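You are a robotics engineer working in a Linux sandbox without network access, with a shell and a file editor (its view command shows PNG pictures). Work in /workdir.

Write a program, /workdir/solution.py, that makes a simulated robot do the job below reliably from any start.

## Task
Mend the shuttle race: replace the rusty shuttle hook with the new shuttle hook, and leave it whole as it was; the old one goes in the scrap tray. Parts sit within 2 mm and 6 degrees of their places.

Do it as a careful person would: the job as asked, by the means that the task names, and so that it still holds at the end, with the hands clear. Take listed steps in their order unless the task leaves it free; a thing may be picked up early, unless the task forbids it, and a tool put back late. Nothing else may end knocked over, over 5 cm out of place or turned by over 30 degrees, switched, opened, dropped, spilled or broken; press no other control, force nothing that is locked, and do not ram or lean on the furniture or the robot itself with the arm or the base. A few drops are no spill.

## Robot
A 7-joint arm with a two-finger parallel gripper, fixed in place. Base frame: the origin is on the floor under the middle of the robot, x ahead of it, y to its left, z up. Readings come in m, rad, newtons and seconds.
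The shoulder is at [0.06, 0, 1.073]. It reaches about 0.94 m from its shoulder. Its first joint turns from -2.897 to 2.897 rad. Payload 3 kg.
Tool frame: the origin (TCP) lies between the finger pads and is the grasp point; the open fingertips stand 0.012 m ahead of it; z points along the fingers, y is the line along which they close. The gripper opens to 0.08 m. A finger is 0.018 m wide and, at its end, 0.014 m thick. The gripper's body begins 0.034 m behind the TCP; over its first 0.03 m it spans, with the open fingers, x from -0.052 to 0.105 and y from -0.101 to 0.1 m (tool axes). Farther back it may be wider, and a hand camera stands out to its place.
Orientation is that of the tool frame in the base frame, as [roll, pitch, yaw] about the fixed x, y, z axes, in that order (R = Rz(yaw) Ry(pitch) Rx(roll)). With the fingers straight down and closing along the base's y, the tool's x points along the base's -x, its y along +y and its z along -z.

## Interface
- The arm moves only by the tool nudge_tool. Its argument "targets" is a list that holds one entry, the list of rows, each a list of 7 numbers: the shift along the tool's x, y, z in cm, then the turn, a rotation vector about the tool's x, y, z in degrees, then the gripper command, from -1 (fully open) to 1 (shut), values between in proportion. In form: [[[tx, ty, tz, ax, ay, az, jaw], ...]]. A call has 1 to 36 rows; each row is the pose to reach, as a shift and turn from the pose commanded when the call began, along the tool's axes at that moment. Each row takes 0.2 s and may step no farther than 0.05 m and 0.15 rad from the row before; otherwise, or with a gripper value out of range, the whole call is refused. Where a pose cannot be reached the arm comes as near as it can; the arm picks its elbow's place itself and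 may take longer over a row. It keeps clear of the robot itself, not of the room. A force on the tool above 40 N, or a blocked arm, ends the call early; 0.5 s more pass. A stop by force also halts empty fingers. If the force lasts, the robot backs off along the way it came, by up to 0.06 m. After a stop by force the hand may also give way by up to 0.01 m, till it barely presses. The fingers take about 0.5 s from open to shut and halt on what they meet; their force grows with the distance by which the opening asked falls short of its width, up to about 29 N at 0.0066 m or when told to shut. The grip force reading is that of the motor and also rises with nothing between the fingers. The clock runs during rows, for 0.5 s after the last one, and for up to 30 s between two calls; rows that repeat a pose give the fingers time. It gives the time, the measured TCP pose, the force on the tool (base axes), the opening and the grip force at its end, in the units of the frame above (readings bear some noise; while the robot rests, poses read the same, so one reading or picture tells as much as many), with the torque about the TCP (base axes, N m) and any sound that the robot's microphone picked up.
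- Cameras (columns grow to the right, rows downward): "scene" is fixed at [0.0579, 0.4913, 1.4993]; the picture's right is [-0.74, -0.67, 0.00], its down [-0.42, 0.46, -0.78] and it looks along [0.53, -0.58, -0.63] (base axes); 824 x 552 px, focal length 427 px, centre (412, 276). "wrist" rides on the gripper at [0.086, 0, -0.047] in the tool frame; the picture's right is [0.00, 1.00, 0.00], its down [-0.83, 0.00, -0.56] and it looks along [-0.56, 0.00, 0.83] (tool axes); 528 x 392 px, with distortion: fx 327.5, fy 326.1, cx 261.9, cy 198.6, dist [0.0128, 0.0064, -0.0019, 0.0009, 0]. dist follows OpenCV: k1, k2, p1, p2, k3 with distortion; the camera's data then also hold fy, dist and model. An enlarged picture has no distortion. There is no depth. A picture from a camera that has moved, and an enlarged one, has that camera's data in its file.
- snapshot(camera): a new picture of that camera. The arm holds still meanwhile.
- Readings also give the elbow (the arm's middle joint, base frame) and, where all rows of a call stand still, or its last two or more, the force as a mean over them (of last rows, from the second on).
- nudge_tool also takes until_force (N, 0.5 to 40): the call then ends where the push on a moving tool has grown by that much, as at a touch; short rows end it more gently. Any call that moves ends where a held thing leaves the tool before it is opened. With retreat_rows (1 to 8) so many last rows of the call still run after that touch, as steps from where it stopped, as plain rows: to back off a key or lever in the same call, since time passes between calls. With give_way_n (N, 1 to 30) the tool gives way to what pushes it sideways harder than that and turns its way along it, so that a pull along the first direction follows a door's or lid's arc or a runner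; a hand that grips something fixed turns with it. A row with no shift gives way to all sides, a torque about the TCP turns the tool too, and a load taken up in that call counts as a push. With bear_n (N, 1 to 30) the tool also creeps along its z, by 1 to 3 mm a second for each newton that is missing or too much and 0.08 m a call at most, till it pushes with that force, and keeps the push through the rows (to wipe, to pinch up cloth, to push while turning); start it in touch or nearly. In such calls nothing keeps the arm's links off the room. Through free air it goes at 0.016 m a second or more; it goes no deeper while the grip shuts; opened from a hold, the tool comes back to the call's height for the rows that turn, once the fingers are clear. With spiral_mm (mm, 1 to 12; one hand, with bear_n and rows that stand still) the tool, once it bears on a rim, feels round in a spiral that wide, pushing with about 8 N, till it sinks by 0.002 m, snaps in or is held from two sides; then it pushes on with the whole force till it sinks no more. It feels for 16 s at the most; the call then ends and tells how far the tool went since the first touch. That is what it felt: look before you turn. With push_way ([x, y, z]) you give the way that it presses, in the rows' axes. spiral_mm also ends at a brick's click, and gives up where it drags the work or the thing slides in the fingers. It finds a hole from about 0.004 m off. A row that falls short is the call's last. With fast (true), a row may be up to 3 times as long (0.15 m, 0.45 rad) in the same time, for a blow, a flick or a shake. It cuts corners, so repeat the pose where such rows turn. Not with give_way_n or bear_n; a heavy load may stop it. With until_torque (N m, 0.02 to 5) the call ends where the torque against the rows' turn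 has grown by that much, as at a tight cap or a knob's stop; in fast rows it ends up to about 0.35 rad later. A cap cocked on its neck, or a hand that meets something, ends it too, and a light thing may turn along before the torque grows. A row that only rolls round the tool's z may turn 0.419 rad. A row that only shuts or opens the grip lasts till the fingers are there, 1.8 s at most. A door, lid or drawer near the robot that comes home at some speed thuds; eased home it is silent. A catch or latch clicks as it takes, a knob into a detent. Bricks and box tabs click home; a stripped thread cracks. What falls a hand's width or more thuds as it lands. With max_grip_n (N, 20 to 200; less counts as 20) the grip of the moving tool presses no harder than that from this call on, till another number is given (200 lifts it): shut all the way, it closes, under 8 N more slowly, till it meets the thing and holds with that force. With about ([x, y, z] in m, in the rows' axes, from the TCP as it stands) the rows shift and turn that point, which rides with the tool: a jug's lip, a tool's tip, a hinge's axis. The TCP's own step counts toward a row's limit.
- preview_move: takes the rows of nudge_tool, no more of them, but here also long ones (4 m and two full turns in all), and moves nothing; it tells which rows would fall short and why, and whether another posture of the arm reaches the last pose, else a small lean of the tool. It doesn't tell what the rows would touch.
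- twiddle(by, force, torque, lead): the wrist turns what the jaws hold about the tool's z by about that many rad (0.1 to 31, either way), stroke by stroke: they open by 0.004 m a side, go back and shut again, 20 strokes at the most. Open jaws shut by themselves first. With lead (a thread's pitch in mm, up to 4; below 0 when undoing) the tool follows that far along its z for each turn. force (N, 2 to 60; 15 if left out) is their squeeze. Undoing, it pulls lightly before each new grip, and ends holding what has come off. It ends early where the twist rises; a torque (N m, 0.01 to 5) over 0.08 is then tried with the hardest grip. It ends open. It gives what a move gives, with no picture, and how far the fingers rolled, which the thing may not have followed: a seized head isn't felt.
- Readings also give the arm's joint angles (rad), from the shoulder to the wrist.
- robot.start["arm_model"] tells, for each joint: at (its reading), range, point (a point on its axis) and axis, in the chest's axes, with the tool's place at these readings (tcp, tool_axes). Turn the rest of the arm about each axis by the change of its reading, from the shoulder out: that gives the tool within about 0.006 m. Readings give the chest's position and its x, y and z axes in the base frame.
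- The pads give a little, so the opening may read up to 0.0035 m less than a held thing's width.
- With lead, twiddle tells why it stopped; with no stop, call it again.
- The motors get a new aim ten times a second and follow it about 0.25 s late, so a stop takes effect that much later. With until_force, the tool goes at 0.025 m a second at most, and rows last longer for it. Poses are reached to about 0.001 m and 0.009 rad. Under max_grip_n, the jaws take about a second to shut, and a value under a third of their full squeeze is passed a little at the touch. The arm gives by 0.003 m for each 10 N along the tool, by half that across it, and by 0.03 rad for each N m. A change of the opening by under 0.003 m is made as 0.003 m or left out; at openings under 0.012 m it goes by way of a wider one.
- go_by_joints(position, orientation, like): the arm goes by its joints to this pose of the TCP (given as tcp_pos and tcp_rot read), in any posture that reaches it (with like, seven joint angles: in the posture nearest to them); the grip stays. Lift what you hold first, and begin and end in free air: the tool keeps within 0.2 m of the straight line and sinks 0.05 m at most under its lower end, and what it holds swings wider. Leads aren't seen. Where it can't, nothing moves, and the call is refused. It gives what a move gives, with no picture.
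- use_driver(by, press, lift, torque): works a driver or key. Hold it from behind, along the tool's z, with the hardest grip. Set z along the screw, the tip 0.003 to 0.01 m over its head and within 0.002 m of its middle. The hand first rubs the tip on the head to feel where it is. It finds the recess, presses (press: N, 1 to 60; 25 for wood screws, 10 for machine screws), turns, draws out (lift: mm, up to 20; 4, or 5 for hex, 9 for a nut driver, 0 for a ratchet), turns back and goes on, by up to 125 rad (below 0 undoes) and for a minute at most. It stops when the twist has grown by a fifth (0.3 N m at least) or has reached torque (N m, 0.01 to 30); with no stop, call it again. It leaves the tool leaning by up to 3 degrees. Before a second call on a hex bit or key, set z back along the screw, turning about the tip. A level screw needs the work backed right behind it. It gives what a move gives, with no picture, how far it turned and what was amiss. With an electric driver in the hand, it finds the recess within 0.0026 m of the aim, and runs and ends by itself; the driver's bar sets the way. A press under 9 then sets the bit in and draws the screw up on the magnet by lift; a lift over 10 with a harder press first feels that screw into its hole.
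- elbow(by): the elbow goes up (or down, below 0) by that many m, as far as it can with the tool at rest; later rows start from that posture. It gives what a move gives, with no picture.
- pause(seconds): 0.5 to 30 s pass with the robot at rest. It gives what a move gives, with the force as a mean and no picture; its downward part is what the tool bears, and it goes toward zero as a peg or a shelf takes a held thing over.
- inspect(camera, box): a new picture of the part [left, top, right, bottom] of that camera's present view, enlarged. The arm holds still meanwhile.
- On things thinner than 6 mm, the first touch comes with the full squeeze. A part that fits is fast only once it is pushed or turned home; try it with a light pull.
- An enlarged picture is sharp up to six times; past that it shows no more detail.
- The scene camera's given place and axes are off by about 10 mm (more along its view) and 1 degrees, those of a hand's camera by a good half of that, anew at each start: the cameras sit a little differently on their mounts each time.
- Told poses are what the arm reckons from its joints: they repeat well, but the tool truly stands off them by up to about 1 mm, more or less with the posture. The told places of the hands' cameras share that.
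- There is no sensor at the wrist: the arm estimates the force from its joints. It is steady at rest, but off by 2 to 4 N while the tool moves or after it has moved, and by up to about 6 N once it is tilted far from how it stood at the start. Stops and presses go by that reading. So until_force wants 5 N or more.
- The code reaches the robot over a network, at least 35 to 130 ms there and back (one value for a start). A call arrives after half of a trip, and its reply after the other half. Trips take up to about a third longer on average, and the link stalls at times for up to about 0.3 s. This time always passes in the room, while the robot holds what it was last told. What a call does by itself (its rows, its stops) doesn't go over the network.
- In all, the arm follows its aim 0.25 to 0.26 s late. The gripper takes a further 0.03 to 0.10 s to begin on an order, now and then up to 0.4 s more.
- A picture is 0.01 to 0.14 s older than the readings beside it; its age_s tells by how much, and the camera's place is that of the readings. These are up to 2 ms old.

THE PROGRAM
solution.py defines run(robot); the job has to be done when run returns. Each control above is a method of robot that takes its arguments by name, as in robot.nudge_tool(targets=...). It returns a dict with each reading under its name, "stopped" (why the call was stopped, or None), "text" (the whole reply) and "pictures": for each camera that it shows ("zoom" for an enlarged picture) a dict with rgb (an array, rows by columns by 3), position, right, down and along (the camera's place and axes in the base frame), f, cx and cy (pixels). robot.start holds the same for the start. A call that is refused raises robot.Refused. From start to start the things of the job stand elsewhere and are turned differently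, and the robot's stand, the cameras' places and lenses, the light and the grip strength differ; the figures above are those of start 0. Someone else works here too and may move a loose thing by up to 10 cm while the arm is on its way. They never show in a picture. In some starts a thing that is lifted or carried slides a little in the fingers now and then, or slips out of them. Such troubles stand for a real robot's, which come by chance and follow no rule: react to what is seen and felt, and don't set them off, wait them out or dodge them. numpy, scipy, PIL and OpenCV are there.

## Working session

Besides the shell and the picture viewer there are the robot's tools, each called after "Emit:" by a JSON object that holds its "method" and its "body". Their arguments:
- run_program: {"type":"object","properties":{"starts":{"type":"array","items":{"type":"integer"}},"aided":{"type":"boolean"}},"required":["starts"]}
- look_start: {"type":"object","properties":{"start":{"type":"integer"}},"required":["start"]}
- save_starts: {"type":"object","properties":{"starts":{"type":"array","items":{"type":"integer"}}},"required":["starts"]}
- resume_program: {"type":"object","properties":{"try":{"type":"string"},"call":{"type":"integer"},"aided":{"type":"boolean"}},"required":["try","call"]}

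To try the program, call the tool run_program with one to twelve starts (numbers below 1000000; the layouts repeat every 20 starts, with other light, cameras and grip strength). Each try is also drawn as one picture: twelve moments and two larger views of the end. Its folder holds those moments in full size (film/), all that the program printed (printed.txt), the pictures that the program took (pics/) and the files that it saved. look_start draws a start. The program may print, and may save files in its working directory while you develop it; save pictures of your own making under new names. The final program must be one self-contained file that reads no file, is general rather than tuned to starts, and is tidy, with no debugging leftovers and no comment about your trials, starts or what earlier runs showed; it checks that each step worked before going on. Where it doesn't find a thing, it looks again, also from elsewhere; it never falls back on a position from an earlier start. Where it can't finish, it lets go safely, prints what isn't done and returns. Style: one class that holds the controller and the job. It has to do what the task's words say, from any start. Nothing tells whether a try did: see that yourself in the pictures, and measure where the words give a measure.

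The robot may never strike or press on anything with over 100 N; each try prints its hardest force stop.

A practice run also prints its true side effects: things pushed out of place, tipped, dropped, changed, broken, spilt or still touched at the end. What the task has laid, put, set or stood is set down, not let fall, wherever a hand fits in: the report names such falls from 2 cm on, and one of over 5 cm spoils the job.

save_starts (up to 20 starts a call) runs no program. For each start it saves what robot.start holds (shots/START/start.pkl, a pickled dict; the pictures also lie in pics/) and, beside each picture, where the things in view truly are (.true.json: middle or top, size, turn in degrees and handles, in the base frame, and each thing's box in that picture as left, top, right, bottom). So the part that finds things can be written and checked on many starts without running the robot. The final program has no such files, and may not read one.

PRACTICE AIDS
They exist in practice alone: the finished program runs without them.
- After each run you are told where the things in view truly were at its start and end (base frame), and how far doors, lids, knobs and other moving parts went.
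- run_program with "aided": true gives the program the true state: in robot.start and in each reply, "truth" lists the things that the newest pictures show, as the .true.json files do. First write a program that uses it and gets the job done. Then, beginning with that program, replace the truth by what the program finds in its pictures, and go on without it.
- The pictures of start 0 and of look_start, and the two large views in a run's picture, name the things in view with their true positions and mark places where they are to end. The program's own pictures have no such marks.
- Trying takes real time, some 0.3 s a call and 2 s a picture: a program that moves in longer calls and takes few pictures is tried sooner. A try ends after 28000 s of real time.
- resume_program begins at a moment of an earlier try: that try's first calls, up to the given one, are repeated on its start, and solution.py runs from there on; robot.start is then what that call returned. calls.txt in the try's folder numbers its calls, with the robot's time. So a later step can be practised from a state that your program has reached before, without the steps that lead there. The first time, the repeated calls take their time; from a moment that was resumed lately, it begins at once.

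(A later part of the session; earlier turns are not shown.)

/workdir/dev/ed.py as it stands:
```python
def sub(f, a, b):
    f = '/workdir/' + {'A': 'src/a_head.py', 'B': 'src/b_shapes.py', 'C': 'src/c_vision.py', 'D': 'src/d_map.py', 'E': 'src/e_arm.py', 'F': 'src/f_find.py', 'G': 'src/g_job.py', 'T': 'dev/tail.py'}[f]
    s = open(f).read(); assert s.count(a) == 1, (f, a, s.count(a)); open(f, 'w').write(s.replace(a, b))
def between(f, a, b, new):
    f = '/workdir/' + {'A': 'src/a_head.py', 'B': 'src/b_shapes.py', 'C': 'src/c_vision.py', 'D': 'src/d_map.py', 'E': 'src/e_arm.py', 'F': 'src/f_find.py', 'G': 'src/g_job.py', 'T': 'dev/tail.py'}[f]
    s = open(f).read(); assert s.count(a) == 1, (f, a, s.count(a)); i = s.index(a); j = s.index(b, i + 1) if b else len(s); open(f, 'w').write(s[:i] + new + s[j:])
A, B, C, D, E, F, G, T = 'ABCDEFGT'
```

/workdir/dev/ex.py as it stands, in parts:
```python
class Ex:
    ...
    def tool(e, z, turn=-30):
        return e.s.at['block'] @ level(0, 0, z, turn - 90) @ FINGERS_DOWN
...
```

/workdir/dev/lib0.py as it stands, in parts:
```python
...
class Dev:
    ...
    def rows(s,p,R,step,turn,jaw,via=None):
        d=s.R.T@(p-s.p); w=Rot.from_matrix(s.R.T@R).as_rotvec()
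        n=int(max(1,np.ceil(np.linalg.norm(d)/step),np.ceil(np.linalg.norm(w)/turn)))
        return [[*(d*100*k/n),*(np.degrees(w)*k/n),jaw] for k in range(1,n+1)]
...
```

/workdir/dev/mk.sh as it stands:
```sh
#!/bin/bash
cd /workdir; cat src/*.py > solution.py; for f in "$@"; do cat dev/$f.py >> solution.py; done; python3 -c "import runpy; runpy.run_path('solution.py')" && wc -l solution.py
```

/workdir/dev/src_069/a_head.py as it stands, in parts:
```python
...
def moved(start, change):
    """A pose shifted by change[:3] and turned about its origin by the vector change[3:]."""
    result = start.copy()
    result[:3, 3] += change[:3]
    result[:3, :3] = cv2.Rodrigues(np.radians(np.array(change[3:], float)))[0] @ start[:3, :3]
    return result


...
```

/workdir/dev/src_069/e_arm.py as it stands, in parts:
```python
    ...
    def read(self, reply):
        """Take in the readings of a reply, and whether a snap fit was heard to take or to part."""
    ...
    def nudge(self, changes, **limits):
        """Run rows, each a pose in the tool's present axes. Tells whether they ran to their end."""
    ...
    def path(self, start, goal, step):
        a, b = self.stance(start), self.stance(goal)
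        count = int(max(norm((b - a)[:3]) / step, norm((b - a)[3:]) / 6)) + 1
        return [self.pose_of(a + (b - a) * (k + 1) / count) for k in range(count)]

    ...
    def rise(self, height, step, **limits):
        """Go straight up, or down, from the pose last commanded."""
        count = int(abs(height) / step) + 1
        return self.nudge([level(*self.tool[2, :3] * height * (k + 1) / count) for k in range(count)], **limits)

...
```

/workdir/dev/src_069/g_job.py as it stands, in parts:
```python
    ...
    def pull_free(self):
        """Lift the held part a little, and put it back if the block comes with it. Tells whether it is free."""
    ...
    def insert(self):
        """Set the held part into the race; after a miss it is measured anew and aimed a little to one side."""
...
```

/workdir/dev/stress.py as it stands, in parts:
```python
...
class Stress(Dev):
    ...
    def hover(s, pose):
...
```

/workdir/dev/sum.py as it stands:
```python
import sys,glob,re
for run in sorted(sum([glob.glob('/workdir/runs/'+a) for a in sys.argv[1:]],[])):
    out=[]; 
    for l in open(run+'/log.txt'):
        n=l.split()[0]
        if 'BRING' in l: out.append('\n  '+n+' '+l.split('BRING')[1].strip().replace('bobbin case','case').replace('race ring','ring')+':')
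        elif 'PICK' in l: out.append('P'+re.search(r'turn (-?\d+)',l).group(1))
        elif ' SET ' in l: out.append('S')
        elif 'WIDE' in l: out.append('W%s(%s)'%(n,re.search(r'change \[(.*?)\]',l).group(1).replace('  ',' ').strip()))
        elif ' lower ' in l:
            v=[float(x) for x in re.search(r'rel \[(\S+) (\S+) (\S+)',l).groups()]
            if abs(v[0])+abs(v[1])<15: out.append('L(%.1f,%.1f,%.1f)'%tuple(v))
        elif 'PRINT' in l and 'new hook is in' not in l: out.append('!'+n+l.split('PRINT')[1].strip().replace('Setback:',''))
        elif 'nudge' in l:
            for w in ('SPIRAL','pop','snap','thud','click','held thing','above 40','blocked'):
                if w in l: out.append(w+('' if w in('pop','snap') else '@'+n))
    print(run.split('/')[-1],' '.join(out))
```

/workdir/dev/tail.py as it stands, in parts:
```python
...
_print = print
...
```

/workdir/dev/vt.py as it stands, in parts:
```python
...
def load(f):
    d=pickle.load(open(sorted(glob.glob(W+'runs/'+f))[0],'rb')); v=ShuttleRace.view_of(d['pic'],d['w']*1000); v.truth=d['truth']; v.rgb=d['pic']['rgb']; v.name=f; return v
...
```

```bash
cd /workdir; python3 - <<'E'
import pickle,numpy as np
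m=pickle.load(open('runs/072_start405/meta.pkl','rb'))['meta']; last={}
for r in m:
    for k in ('bead jar','button','green bobbin'):
        t=r['truth'].get(k)
        if t and k!='button':
            c=np.array(t['centre'])
            if k not in last or np.linalg.norm(c-last[k])>0.004: print(r['n'],k,c,t['tilt'])
            last[k]=c
E
grep -E 'stopped|thud|click' runs/072_start405/log.txt | grep -v -E 'nudge (3|4|12|10|5) .*feel.*changed' | cut -c1-215 | head -20
```

```text
34 green bobbin [0.105 0.801 0.821] 0
56 green bobbin [0.143 0.76  0.807] 0
73 green bobbin [0.2   0.701 0.845] 1
80 green bobbin [0.199 0.7   0.783] 0
273 green bobbin [0.212 0.701 0.787] 90
201 297.6    nudge 6 [-0.02 -0.    8.69  0.    0.    0.    1.  ] feel -> [105.8 801.  835.5] F [-1.9, 1.1, 1.8] w 3.9 stopped in row 6: the force on the tool changed by as much as was aske 
209 305.2    nudge 7 [-0.02 -0.    9.24  0.    0.    0.    1.  ] feel -> [106.7 801.  835.4] F [1.3, 0.0, 1.2] w 3.9 stopped in row 7: the force on the tool changed by as much as was aske 
215 311.6    nudge 6 [-0.15 -0.01  8.46  0.    0.    0.    1.  ] feel -> [106.3 801.  835.3] F [0.8, -1.1, 1.8] w 3.9 stopped in row 5: the force on the tool changed by as much as was aske 
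249 347.1    nudge 8 [ 0.02 -0.   10.91  0.    0.    0.    1.  ] feel -> [104.2 799.9 826.7] F [0.3, 1.1, 0.2] w 56.8 stopped in row 7: the force on the tool changed by as much as was aske 
544 921.9    nudge 6 [-23.9   -1.01  -0.73   0.17   1.44  -0.32   0.1 ] feel -> [ 57.6 614.3 845.3] F [-2.5, -2.5, 8.8] w 36.3 stopped in row 3: the force on the tool changed by as much as was aske 
```

```bash
cd /workdir; grep -v -E '  look' runs/072_start405/log.txt | awk '$1>=519' | grep -v -E 'spot .* (40|55|10|15) \[' | grep -v -E 'spot .* (block|tray) '| cut -c1-165 | tail -24; grep -E 'ring|nudge' runs/056_start232/log.txt | grep -A16 -m1 'PICK race ring' | cut -c1-140 | tail -13; python3 dev/sum.py '056_start232' | grep 'ring mat'
```

```text
530 896.2 SET bobbin [62.0 646.0 771.5 y66.0 t0.0] room 10.9 reach 10.4
531 897.4    nudge 2 [-19.63   0.04  16.92   0.36   0.19  -0.03   1.  ]  -> [ 63.7 647.6 832.9] F [2.6, -1.2, 2.7] w 20.2  
532 899.4    nudge 7 [-21.71  -0.    23.76  -0.24   0.07   0.02   1.  ] feel -> [ 63.  646.2 800.2] F [2.3, -3.0, 2.8] w 20.2  
533 900.6    nudge 3 [-2.78 -0.    2.8   0.    0.    0.    1.  ] feel -> [ 63.1 646.1 797.9] F [0.5, -2.2, 5.8] w 20.2  
533 900.6  lower bobbin True rel [-151.6 59.7 -36.9 y-29.8 t0.2]
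534 901.6    nudge 2 [0.  0.  0.  0.  0.  0.  0.1]  -> [ 62.7 646.2 796. ] F [0.2, -0.7, 2.7] w 36.3  
535 903.6    nudge 7 [ 47.6    0.17 -47.54   0.    -0.     0.     0.1 ]  -> [ 63.  646.  863.9] F [1.0, -1.6, 2.4] w 36.3  
536 907.5    nudge 16 [ -0.23  -0.03   2.8   32.95 -36.43 -79.17   0.1 ]  -> [ 61.9 645.1 861. ] F [-0.9, 1.8, 1.3] w 36.3  
537 907.5  spot 537 bobbin 20 [62.1 639.9 771.5 y66.2 t0.0] m 0.45  
537 907.5  tipped 537 bobbin 20 [57.1 643.8 762.9 y132.4 t0.3] m 0.64 
538 909.7    nudge 5 [  0.87   4.42  -0.58   0.33   0.24 -29.92   0.1 ]  -> [ 59.5 640.4 862.2] F [-0.1, 2.4, 2.7] w 36.3  
539 909.7  spot 539 bobbin 20 [57.0 642.4 762.9 y132.4 t0.3] m 0.59  
539 909.7  tipped 539 bobbin 20 [42.5 613.7 831.4 y-85.2 t45.7] m 0.99 
540 911.6    nudge 2 [  0.25  -0.19 -36.09  -0.    -0.     0.     0.1 ]  -> [ 59.4 640.5 898.4] F [-0.3, 1.1, 1.1] w 36.3  
541 917.0    nudge 24 [  4.31  20.55  -8.06 -78.73 -19.98 108.67   0.1 ]  -> [ 59.6 619.8 906.3] F [-2.3, 0.7, 1.8] w 36.3  
542 919.2    nudge 8 [ 6.88 -3.72 -0.6  -8.22 21.22 41.55  0.1 ]  -> [ 59.4 612.  909.1] F [-0.5, 1.2, 2.2] w 36.3  
542 919.2 PICK bobbin [58.4 613.8 815.9 y143.1 t89.3] turn -42 room -5.9 reach 24.0
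543 920.8    nudge 5 [-71.92   1.26   1.26   0.22   0.18  -0.12   0.1 ]  -> [ 57.6 613.8 845. ] F [-2.8, -4.4, 26.3] w 36.3  
544 921.9    nudge 6 [-23.9   -1.01  -0.73   0.17   1.44  -0.32   0.1 ] feel -> [ 57.6 614.3 845.3] F [-2.5, -2.5, 8.8] w 36.3 stopped in row 3: the force on the too
544 921.9 PRINT Setback: the fingers met something over the bobbin.
544 921.9 PRINT Stopped: the fingers met something over the bobbin. Not done: bobbin to the race, bobbin case to the race
545 923.3    nudge 4 [31.42 -0.43 -1.64 -0.   -0.   -0.    0.1 ]  -> [ 57.8 614.8 875.5] F [-0.3, 0.8, 1.2] w 36.3  
546 924.1    nudge 1 [19.12 -0.19 -0.81 -0.   -0.   -0.    0.1 ]  -> [ 57.2 614.2 894.6] F [-0.6, 1.8, 2.6] w 36.3  
547 929.1    nudge 21 [191.25 -38.57 -62.    63.21 -70.28 -66.82   0.1 ]  -> [ 112.   578.7 1088.6] F [-0.3, 0.6, 0.3] w 36.3  
 66  79.7    nudge 2 [0. 0. 0. 0. 0. 0. 1.]  -> [200.  779.3 824.1] F [-0.2, 0.3, 1.3] w 56.9  pop
 67  79.7  hold 67  race ring grip [-0.01  0.01 13.33] change [0.41 0.01 0.01] [-0.    0.03 -0.  ] m 0.81 [200.7 779.4 810.8 y81.8 t0.0] TRU
 68  81.5    nudge 6 [-0.   -0.01 -8.5   0.    0.    0.    1.  ]  -> [200.  778.  824.4] F [0.1, -0.2, -14.3] w 56.7  snap
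 69  82.6    nudge 3 [-0.03  0.    8.5   0.    0.    0.    1.  ]  -> [199.7 779.  824.2] F [-0.6, -3.7, 1.0] w 56.7  
 70  84.4    nudge 6 [ 0.02 -0.01 -8.5   0.    0.    0.    1.  ]  -> [199.5 778.5 827. ] F [0.0, 0.7, -15.1] w 56.7  
 71  85.5    nudge 3 [-0.02  0.    8.5   0.    0.    0.    1.  ]  -> [199.3 778.8 824.3] F [0.2, -4.1, -3.9] w 56.7  
 72  87.3    nudge 6 [ 0.   -0.01 -8.5   0.    0.    0.    1.  ]  -> [200.4 779.  827. ] F [-0.3, 0.9, -14.1] w 56.7  
 73  88.5    nudge 3 [-0.02  0.    8.5   0.    0.    0.    1.  ]  -> [200.  779.3 824.4] F [-1.5, -4.9, -4.7] w 56.7  
 74  89.9    nudge 2 [ 0.    0.    0.    0.    0.    0.   -0.85]  -> [200.1 779.5 824.9] F [0.3, 1.2, 2.0] w 73.6  
 75  91.4    nudge 5 [  0.    -0.16 -45.    -0.    -0.    -0.    -0.85]  -> [199.6 779.  868.6] F [0.2, 0.5, 0.9] w 73.6  
 75  91.4 PRINT Setback: the race ring does not come off.
 75  91.4 RECOVER race ring
 76  93.0    nudge 5 [  0.    -0.07 -45.    -0.     0.     0.    -0.85]  -> [199.6 779.1 913.9] F [0.3, 1.4, 0.1] w 73.6  
  60 ring mat: P-30 pop snap !75 the race ring does not come off. P30 pop S 
```

```bash
cd /workdir; cat > dev/e22.py <<'E'

def run(robot):
    def go(tag, rows, **k):
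        r = robot.nudge_tool(targets=[[[x / 10, y / 10, z / 10, a, b, c, 1] for x, y, z, a, b, c in rows]], **k)
        _print(tag, round(1000 * r['tcp_pos'][2], 1), r['force'], r['ft_torque'], r.get('heard'), (r['stopped'] or '')[:40]); return r
    def pull(tag, rows, **k):
        r = go(tag, rows, max_grip_n=200, **k)
        if r['force'][2] > -8: return True
        go(' back', [[0, 0, -rows[-1][2] * s, 0, 0, -rows[-1][5] * s] for s in (0.33, 0.66, 1)])
    up = lambda z: [0, 0, -z, 0, 0, 0]
    if pull('slow', [up(8.5 * (k + 1) / 6) for k in range(6)]): return
    if pull('quick', [up(10), up(10)]): return
    if pull('quick', [up(16), up(16)]): return
    if pull('rock y', [up(3), up(5)] + [[0, 0, -5, 0, a, 0] for a in (3, 3, -3, -3, 3, 3, -3, -3, 0)] + [up(8.5)]): return
    if pull('rock x', [up(3), up(5)] + [[0, 0, -5, a, 0, 0] for a in (3, 3, -3, -3, 3, 3, -3, -3, 0)] + [up(8.5)]): return
    if pull('twist', [up(3), up(5)] + [[0, 0, -5, 0, 0, a] for a in (5, 5, 0, -5, -5, 0, 5, 5, 0)] + [up(8.5)]): return
E
dev/mk.sh tail e22
```

```text
1453 solution.py
```

Emit:
{"method": "resume_program", "body": {"try": "072_start402", "call": 88}}

```text
start 402: the program ran to its end; ended at 141 s after 7 calls; force stops 0; side effects: race ring is still touched; picture: runs/073_start402/film.png
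truly, at the start (base frame, m): race block middle [0.023, 0.701, 0.804], turned 99.0 degrees; new shuttle hook middle [0.018, 0.822, 0.784], turned -125.0 degrees; race ring middle [0.023, 0.701, 0.816], turned 99.0 degrees; bobbin case middle [0.011, 0.699, 0.823], turned 99.0 degrees; rusty shuttle hook middle [0.019, 0.7, 0.82], turned 99.0 degrees; race scrap top [0.069, 0.567, 0.781], turned 148.0 degrees; scrap tray middle [0.069, 0.567, 0.787], turned 148.0 degrees; thread spool middle [-0.106, 0.616, 0.809], turned -88.0 degrees; thread spool middle [-0.154, 0.568, 0.809], turned -9.0 degrees; thread spool middle [-0.106, 0.664, 0.809], turned -136.0 degrees; thread spool middle [-0.154, 0.616, 0.809], turned -171.0 degrees; thread spool middle [-0.106, 0.712, 0.809], turned 18.0 degrees; spool rack middle [-0.13, 0.64, 0.798], turned -90.0 degrees
truly, at the end (base frame, m): race block middle [0.022, 0.701, 0.804], turned 100.0 degrees; new shuttle hook middle [0.018, 0.822, 0.784], turned -125.0 degrees; green bobbin middle [0.094, 0.736, 0.783], turned 99.0 degrees; race ring middle [0.022, 0.701, 0.824], turned 100.0 degrees; bobbin case middle [0.132, 0.695, 0.785], turned 100.0 degrees; rusty shuttle hook middle [0.019, 0.7, 0.82], turned 100.0 degrees; race scrap top [0.069, 0.567, 0.781], turned 148.0 degrees; thread spool middle [-0.106, 0.712, 0.809], turned 18.0 degrees; thread spool middle [-0.106, 0.664, 0.809], turned -136.0 degrees; scrap tray middle [0.069, 0.567, 0.787], turned 148.0 degrees; thread spool middle [-0.106, 0.616, 0.809], turned -88.0 degrees; spool rack middle [-0.13, 0.64, 0.798], turned -90.0 degrees; tailor's chalk middle [-0.119, 0.83, 0.778], turned -70.0 degrees; button dish middle [-0.25, 0.81, 0.79], turned -90.0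 degrees; leaflet middle [0.073, 1.137, 0.908], turned 86.0 degrees
slow 826.9 [2.7, 1.2, -16.7] [-0.13, 0.31, 0.14] None 
 back 824.0 [4.8, -3.0, -4.8] [-0.3, 0.4, 0.2] None 
quick 831.1 [3.2, -0.1, -17.7] [-0.16, 0.29, 0.0] None 
 back 823.7 [0.5, 0.4, -12.8] [-0.06, 0.07, 0.1] None 
quick 839.2 [0.2, 1.9, -16.7] [-0.19, -0.07, 0.14] None 
 back 823.8 [1.5, 4.1, -13.2] [-0.3, 0.15, 0.13] None 
rock y 832.4 [1.6, 2.4, -0.7] [-0.34, 0.09, 0.17] pop
```

```bash
cd /workdir; python3 - <<'E'
s=open('dev/e22.py').read()
i=s.index("    if pull('slow'")
open('dev/e23.py','w').write(s[:i]+"""    for tag, z, ax in (('twist', 5, 2), ('rock x', 5, 0), ('rock y', 5, 1)):
        def row(a):
            r = up(z); r[3 + ax] = a; return r
        go('tension', [up(3), up(z)], max_grip_n=200)
        free = False; at = 0
        for a in (3, -3, 3, -3, 0):
            r = [0] * 6; r[3 + ax] = a - at; at = a
            if go(tag + str(a), [r])['force'][2] > -6: free = True; break
        if free: return
        go(' back', [[0, 0, z * k, 0, 0, 0] for k in (0.5, 1)])
""")
E
dev/mk.sh tail e23
```

```text
1457 solution.py
```

Emit:
{"method": "resume_program", "body": {"try": "072_start402", "call": 88}}

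```text
start 402: the program ran to its end; ended at 135 s after 4 calls; force stops 0; side effects: race ring is still touched; picture: runs/074_start402/film.png
truly, at the start (base frame, m): race block middle [0.023, 0.701, 0.804], turned 99.0 degrees; new shuttle hook middle [0.018, 0.822, 0.784], turned -125.0 degrees; race ring middle [0.023, 0.701, 0.816], turned 99.0 degrees; bobbin case middle [0.011, 0.699, 0.823], turned 99.0 degrees; rusty shuttle hook middle [0.019, 0.7, 0.82], turned 99.0 degrees; race scrap top [0.069, 0.567, 0.781], turned 148.0 degrees; scrap tray middle [0.069, 0.567, 0.787], turned 148.0 degrees; thread spool middle [-0.106, 0.616, 0.809], turned -88.0 degrees; thread spool middle [-0.154, 0.568, 0.809], turned -9.0 degrees; thread spool middle [-0.106, 0.664, 0.809], turned -136.0 degrees; thread spool middle [-0.154, 0.616, 0.809], turned -171.0 degrees; thread spool middle [-0.106, 0.712, 0.809], turned 18.0 degrees; spool rack middle [-0.13, 0.64, 0.798], turned -90.0 degrees
truly, at the end (base frame, m): race block middle [0.022, 0.701, 0.804], turned 99.0 degrees; new shuttle hook middle [0.018, 0.822, 0.784], turned -125.0 degrees; green bobbin middle [0.094, 0.736, 0.783], turned 99.0 degrees; race ring middle [0.022, 0.7, 0.819], turned 97.0 degrees; bobbin case middle [0.132, 0.695, 0.785], turned 100.0 degrees; rusty shuttle hook middle [0.018, 0.7, 0.82], turned 99.0 degrees; race scrap top [0.069, 0.567, 0.781], turned 148.0 degrees; thread spool middle [-0.106, 0.664, 0.809], turned -136.0 degrees; scrap tray middle [0.069, 0.567, 0.787], turned 148.0 degrees; thread spool middle [-0.106, 0.616, 0.809], turned -88.0 degrees; spool rack middle [-0.13, 0.64, 0.798], turned -90.0 degrees; tailor's chalk middle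 [-0.119, 0.83, 0.778], turned -70.0 degrees; button dish middle [-0.25, 0.81, 0.79], turned -90.0 degrees; leaflet middle [0.073, 1.137, 0.908], turned 86.0 degrees
tension 823.9 [1.8, 5.9, -8.1] [-0.04, 0.27, 0.24] None 
twist3 823.9 [3.0, 0.8, -10.6] [-0.13, 0.31, 0.3] None 
twist-3 824.0 [3.9, 1.1, -12.8] [-0.08, 0.29, 0.17] None 
twist3 827.3 [1.4, 2.5, 1.1] [-0.33, 0.12, 0.08] pop
```

Emit:
{"method": "resume_program", "body": {"try": "056_start232", "call": 69}}

```text
start 232: the program ran to its end; ended at 90 s after 9 calls; force stops 0; side effects: race ring is still touched; picture: runs/075_start232/film.png
truly, at the start (base frame, m): race block middle [0.199, 0.78, 0.804], turned 82.0 degrees; new shuttle hook middle [0.212, 0.616, 0.784], turned 93.0 degrees; race ring middle [0.199, 0.78, 0.816], turned 82.0 degrees; bobbin case middle [0.187, 0.782, 0.823], turned 82.0 degrees; rusty shuttle hook middle [0.195, 0.78, 0.82], turned 82.0 degrees; race scrap top [0.09, 0.653, 0.781], turned -80.0 degrees; lid middle [-0.17, 0.565, 0.844], turned -90.0 degrees; small jar middle [-0.17, 0.565, 0.811], turned -90.0 degrees; thread spool middle [-0.054, 0.568, 0.809], turned -9.0 degrees; thread spool middle [-0.054, 0.616, 0.809], turned -171.0 degrees; button middle [-0.18, 0.638, 0.777], turned -40.0 degrees; button middle [-0.144, 0.637, 0.777], turned -87.0 degrees; button middle [-0.182, 0.675, 0.777], turned -67.0 degrees; thread spool middle [-0.054, 0.664, 0.809], turned -127.0 degrees; button middle [-0.142, 0.671, 0.777], turned -76.0 degrees; thread spool middle [-0.006, 0.616, 0.809], turned -88.0 degrees
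truly, at the end (base frame, m): race block middle [0.199, 0.779, 0.805], turned 82.0 degrees; new shuttle hook middle [0.212, 0.616, 0.784], turned 93.0 degrees; green bobbin middle [0.247, 0.695, 0.783], turned 82.0 degrees; race ring middle [0.199, 0.779, 0.816], turned 82.0 degrees; bobbin case middle [0.1, 0.759, 0.785], turned 82.0 degrees; rusty shuttle hook middle [0.195, 0.78, 0.82], turned 82.0 degrees; race scrap top [0.09, 0.653, 0.781], turned -80.0 degrees; scrap tray middle [0.09, 0.653, 0.787], turned -80.0 degrees; thread spool middle [-0.006, 0.616, 0.809], turned -88.0 degrees; spool rack middle [-0.03, 0.64, 0.798], turned -90.0 degrees; thread spool middle [-0.054, 0.616, 0.809], turned -171.0 degrees; thread spool middle [-0.054, 0.568, 0.809], turned -9.0 degrees; button dish middle [-0.15, 0.81, 0.79], turned -90.0 degrees; leaflet middle [0.17, 1.134, 0.908], turned 87.0 degrees; button middle [-0.144, 0.637, 0.777], turned -87.0 degrees; small jar middle [-0.17, 0.565, 0.811], turned -90.0 degrees
tension 824.3 [0.1, 0.4, -6.4] [0.1, 0.0, 0.09] None 
twist3 824.3 [-0.6, 1.0, -7.1] [0.08, -0.06, 0.16] None 
twist-3 824.3 [-0.2, 0.0, -6.1] [0.05, 0.01, 0.04] None 
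twist3 824.4 [-0.3, 1.0, -6.8] [0.12, 0.06, 0.07] None 
twist-3 824.4 [0.0, 0.2, -7.2] [0.01, 0.1, -0.02] None 
twist0 824.4 [-0.3, 1.5, -7.2] [0.05, 0.05, 0.09] None 
 back 824.4 [-1.3, -3.9, 1.6] [-0.03, 0.07, 0.07] None 
tension 824.4 [-0.3, 0.3, -6.0] [0.06, 0.07, 0.06] None 
rock x3 825.7 [-0.6, 1.7, -4.2] [-0.04, 0.26, -0.03] None
```

```bash
cd /workdir; python3 - <<'E'
import sys; sys.path.insert(0,'dev')
from ed import *
between(G,"    def pull_free(self):","    def hover(",'''    def pull_free(self):
        """Lift the held part a little; if the block comes with it, go back and work it loose. Tells if it is free."""
        unloaded = self.force[2]
        for rock, twist in ((0, 0), (0, 5), (3, 0), (2, 5), (0, 6)):
            sway = np.tile([1, 1, -1, -1], 4)[:-1] if rock or twist else np.zeros(5)
            heights = np.linspace(4 if rock or twist else 1.4, 8.5, len(sway) + 1)
            self.nudge([moved(np.eye(4), [*self.tool[2, :3] * height, 0, rock * side / 1.2, twist * side / 1.6])
                        for height, side in zip(heights, [*sway, 0])], max_grip_n=200)
            if unloaded - self.force[2] < 9:
                return True
            self.rise(-8.5, 3)
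        return False

''')
E
cat > dev/e24.py <<'E'

def run(robot):
    def go(tag, rows, **k):
        r = robot.nudge_tool(targets=[[[x / 10, y / 10, z / 10, a, b, c, 1] for x, y, z, a, b, c in rows]], **k)
        _print(tag, round(1000 * r['tcp_pos'][2], 1), r['force'], r.get('heard'), (r['stopped'] or '')[:40]); return r
    for rock, twist in ((0, 3.5), (2.5, 0), (2, 3), (0, 3.5)):
        sway = [*np.tile([1, 1, -1, -1], 4), 0]
        r = go('rock %s twist %s' % (rock, twist), [[0, 0, -z, 0, rock * k, twist * k] for z, k in zip(np.linspace(4, 8.5, len(sway)).tolist(), map(int, sway))], max_grip_n=200)
        if r['force'][2] > -8: return
        go(' back', [[0, 0, 8.5 * k, 0, 0, 0] for k in (0.33, 0.66, 1)])
E
dev/mk.sh tail e24
```

```text
1450 solution.py
```

Emit:
{"method": "resume_program", "body": {"try": "072_start402", "call": 90}}

```text
start 402: the program ran to its end; ended at 154 s after 7 calls; force stops 0; side effects: race hook old is still touched; picture: runs/076_start402/film.png
truly, at the start (base frame, m): race block middle [0.023, 0.701, 0.804], turned 99.0 degrees; new shuttle hook middle [0.018, 0.822, 0.784], turned -125.0 degrees; race ring middle [0.023, 0.701, 0.816], turned 99.0 degrees; bobbin case middle [0.011, 0.699, 0.823], turned 99.0 degrees; rusty shuttle hook middle [0.019, 0.7, 0.82], turned 99.0 degrees; race scrap top [0.069, 0.567, 0.781], turned 148.0 degrees; scrap tray middle [0.069, 0.567, 0.787], turned 148.0 degrees; thread spool middle [-0.106, 0.616, 0.809], turned -88.0 degrees; thread spool middle [-0.154, 0.568, 0.809], turned -9.0 degrees; thread spool middle [-0.106, 0.664, 0.809], turned -136.0 degrees; thread spool middle [-0.154, 0.616, 0.809], turned -171.0 degrees; thread spool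 middle [-0.106, 0.712, 0.809], turned 18.0 degrees; spool rack middle [-0.13, 0.64, 0.798], turned -90.0 degrees
truly, at the end (base frame, m): race block middle [0.022, 0.701, 0.804], turned 103.0 degrees; new shuttle hook middle [0.018, 0.822, 0.784], turned -125.0 degrees; green bobbin middle [0.094, 0.736, 0.783], turned 99.0 degrees; race ring middle [0.022, 0.701, 0.816], turned 98.0 degrees; bobbin case middle [0.132, 0.695, 0.785], turned 100.0 degrees; rusty shuttle hook middle [0.018, 0.7, 0.82], turned 103.0 degrees; race scrap top [0.069, 0.567, 0.781], turned 148.0 degrees; thread spool middle [-0.106, 0.712, 0.809], turned 18.0 degrees; thread spool middle [-0.106, 0.664, 0.809], turned -136.0 degrees; scrap tray middle [0.069, 0.567, 0.787], turned 148.0 degrees; thread spool middle [-0.106, 0.616, 0.809], turned -88.0 degrees; spool rack middle [-0.13, 0.64, 0.798], turned -90.0 degrees; thread spool middle [-0.154, 0.712, 0.809], turned 135.0 degrees; tailor's chalk middle [-0.119, 0.83, 0.778], turned -70.0 degrees; button dish middle [-0.25, 0.81, 0.79], turned -90.0 degrees; leaflet middle [0.073, 1.137, 0.908], turned 86.0 degrees
rock 0 twist 3.5 827.1 [0.5, 2.2, -15.1] None 
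 back 823.9 [1.1, -3.1, -4.0] None 
rock 2.5 twist 0 827.1 [0.4, -0.1, -15.1] None 
 back 827.0 [1.0, -7.8, 1.6] None 
rock 2 twist 3 829.0 [0.9, 1.2, -11.5] None 
 back 829.0 [1.1, -7.1, 5.0] None 
rock 0 twist 3.5 833.0 [1.9, 2.2, 2.8] None stopped in row 17: the held thing left t
```

Emit:
{"method": "resume_program", "body": {"try": "056_start232", "call": 69}}

```text
start 232: the program ran to its end; ended at 96 s after 5 calls; force stops 0; side effects: race hook old is still touched; picture: runs/077_start232/film.png
truly, at the start (base frame, m): race block middle [0.199, 0.78, 0.804], turned 82.0 degrees; new shuttle hook middle [0.212, 0.616, 0.784], turned 93.0 degrees; race ring middle [0.199, 0.78, 0.816], turned 82.0 degrees; bobbin case middle [0.187, 0.782, 0.823], turned 82.0 degrees; rusty shuttle hook middle [0.195, 0.78, 0.82], turned 82.0 degrees; race scrap top [0.09, 0.653, 0.781], turned -80.0 degrees; lid middle [-0.17, 0.565, 0.844], turned -90.0 degrees; small jar middle [-0.17, 0.565, 0.811], turned -90.0 degrees; thread spool middle [-0.054, 0.568, 0.809], turned -9.0 degrees; thread spool middle [-0.054, 0.616, 0.809], turned -171.0 degrees; button middle [-0.18, 0.638, 0.777], turned -40.0 degrees; button middle [-0.144, 0.637, 0.777], turned -87.0 degrees; button middle [-0.182, 0.675, 0.777], turned -67.0 degrees; thread spool middle [-0.054, 0.664, 0.809], turned -127.0 degrees; button middle [-0.142, 0.671, 0.777], turned -76.0 degrees; thread spool middle [-0.006, 0.616, 0.809], turned -88.0 degrees
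truly, at the end (base frame, m): race block middle [0.2, 0.779, 0.804], turned 80.0 degrees; new shuttle hook middle [0.212, 0.616, 0.784], turned 93.0 degrees; green bobbin middle [0.247, 0.695, 0.783], turned 82.0 degrees; race ring middle [0.2, 0.779, 0.816], turned 81.0 degrees; bobbin case middle [0.1, 0.759, 0.785], turned 82.0 degrees; rusty shuttle hook middle [0.195, 0.779, 0.82], turned 82.0 degrees; race scrap top [0.09, 0.653, 0.781], turned -80.0 degrees; scrap tray middle [0.09, 0.653, 0.787], turned -80.0 degrees; thread spool middle [-0.006, 0.712, 0.809], turned 18.0 degrees; thread spool middle [-0.006, 0.616, 0.809], turned -88.0 degrees; spool rack middle [-0.03, 0.64, 0.798], turned -90.0 degrees; thread spool middle [-0.054, 0.664, 0.809], turned -127.0 degrees; thread spool middle [-0.054, 0.616, 0.809], turned -171.0 degrees; thread spool middle [-0.054, 0.568, 0.809], turned -9.0 degrees; leaflet middle [0.17, 1.134, 0.908], turned 87.0 degrees; button middle [-0.144, 0.637, 0.777], turned -87.0 degrees
rock 0 twist 3.5 827.4 [0.6, 0.0, -15.0] None 
 back 824.2 [-1.1, -7.4, -5.1] None 
rock 2.5 twist 0 828.0 [0.9, 0.9, -12.4] None 
 back 828.0 [-0.6, -6.4, 2.2] None 
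rock 2 twist 3 833.4 [0.8, 1.0, 3.1] None stopped in row 15: the held thing left t
```

```bash
cd /workdir; ls; ls dev | head -100; wc -l src/*; cat dev/mk.sh; diff -r dev/src_069 src
```

```text
dev
pics
runs
shots
solution.py
src
start0
a.png
b.png
c1.py
c2.py
cal17.pkl
cal17b.pkl
cal5002.pkl
drop.py
e0.py
e1.py
e10.py
e11.py
e12.py
e13.py
e14.py
e15.py
e16.py
e17.py
e18.py
e19.py
e2.py
e20.py
e21.py
e22.py
e23.py
e24.py
e3.py
e4.py
e5.py
e6.py
e7.py
e8.py
e9.py
ed.py
ex.py
g1.py
g2.py
g3.py
g4.py
g5.py
g6.py
g7.py
g8.py
g9.py
geo.py
lib0.py
m.png
m1.py
m2.py
m3.py
m4.py
m5.py
mk.sh
mont.py
ov.py
ov0.jpg
ov1.jpg
ov2.jpg
ov3.jpg
ov4.jpg
par3.pkl
par7.pkl
q.py
res.py
show.py
src_039
src_045
src_056
src_059
src_060
src_069
stress.py
sum.py
t1.py
t10.py
t11.py
t12.py
t13.py
t14.py
t15.py
t16.py
t17.py
t2.py
t20.py
t21.py
t22.py
t23.py
t24.py
t25.py
t3.py
t4.py
t5.py
t6.py
t7.py
t8.py
t9.py
tail.py
u1.py
u2.py
u3.py
   76 src/a_head.py
  103 src/b_shapes.py
  172 src/c_vision.py
   33 src/d_map.py
  292 src/e_arm.py
  373 src/f_find.py
  308 src/g_job.py
 1357 total
#!/bin/bash
cd /workdir; cat src/*.py > solution.py; for f in "$@"; do cat dev/$f.py >> solution.py; done; python3 -c "import runpy; runpy.run_path('solution.py')" && wc -l solution.py
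diff -r dev/src_069/f_find.py src/f_find.py
363,364d362
<         for name in ('tray', 'new hook'):
<             self.find_loose(views, name)
371c369,370
<         self.measure_block(close[-1])
---
>         fits = [self.spot(close[-1], 'block', self.upright(self.at['block'], rise), 20, 15) for rise in range(-8, 9, 2)]
>         self.set_block(max(fits, key=lambda fit: fit[1])[0])
372a372,373
>         for name in ('tray', 'new hook'):
>             self.find_loose(views, name)
diff -r dev/src_069/g_job.py src/g_job.py
64c64
<         """Lift the held part a little, and put it back if the block comes with it. Tells whether it is free."""
---
>         """Lift the held part a little; if the block comes with it, go back and work it loose. Tells if it is free."""
66,67c66,70
<         for _ in range(3):
<             self.rise(8.5, 1.5, max_grip_n=200)
---
>         for rock, twist in ((0, 0), (0, 5), (3, 0), (2, 5), (0, 6)):
>             sway = np.tile([1, 1, -1, -1], 4)[:-1] if rock or twist else np.zeros(5)
>             heights = np.linspace(4 if rock or twist else 1.4, 8.5, len(sway) + 1)
>             self.nudge([moved(np.eye(4), [*self.tool[2, :3] * height, 0, rock * side / 1.2, twist * side / 1.6])
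>                         for height, side in zip(heights, [*sway, 0])], max_grip_n=200)
```

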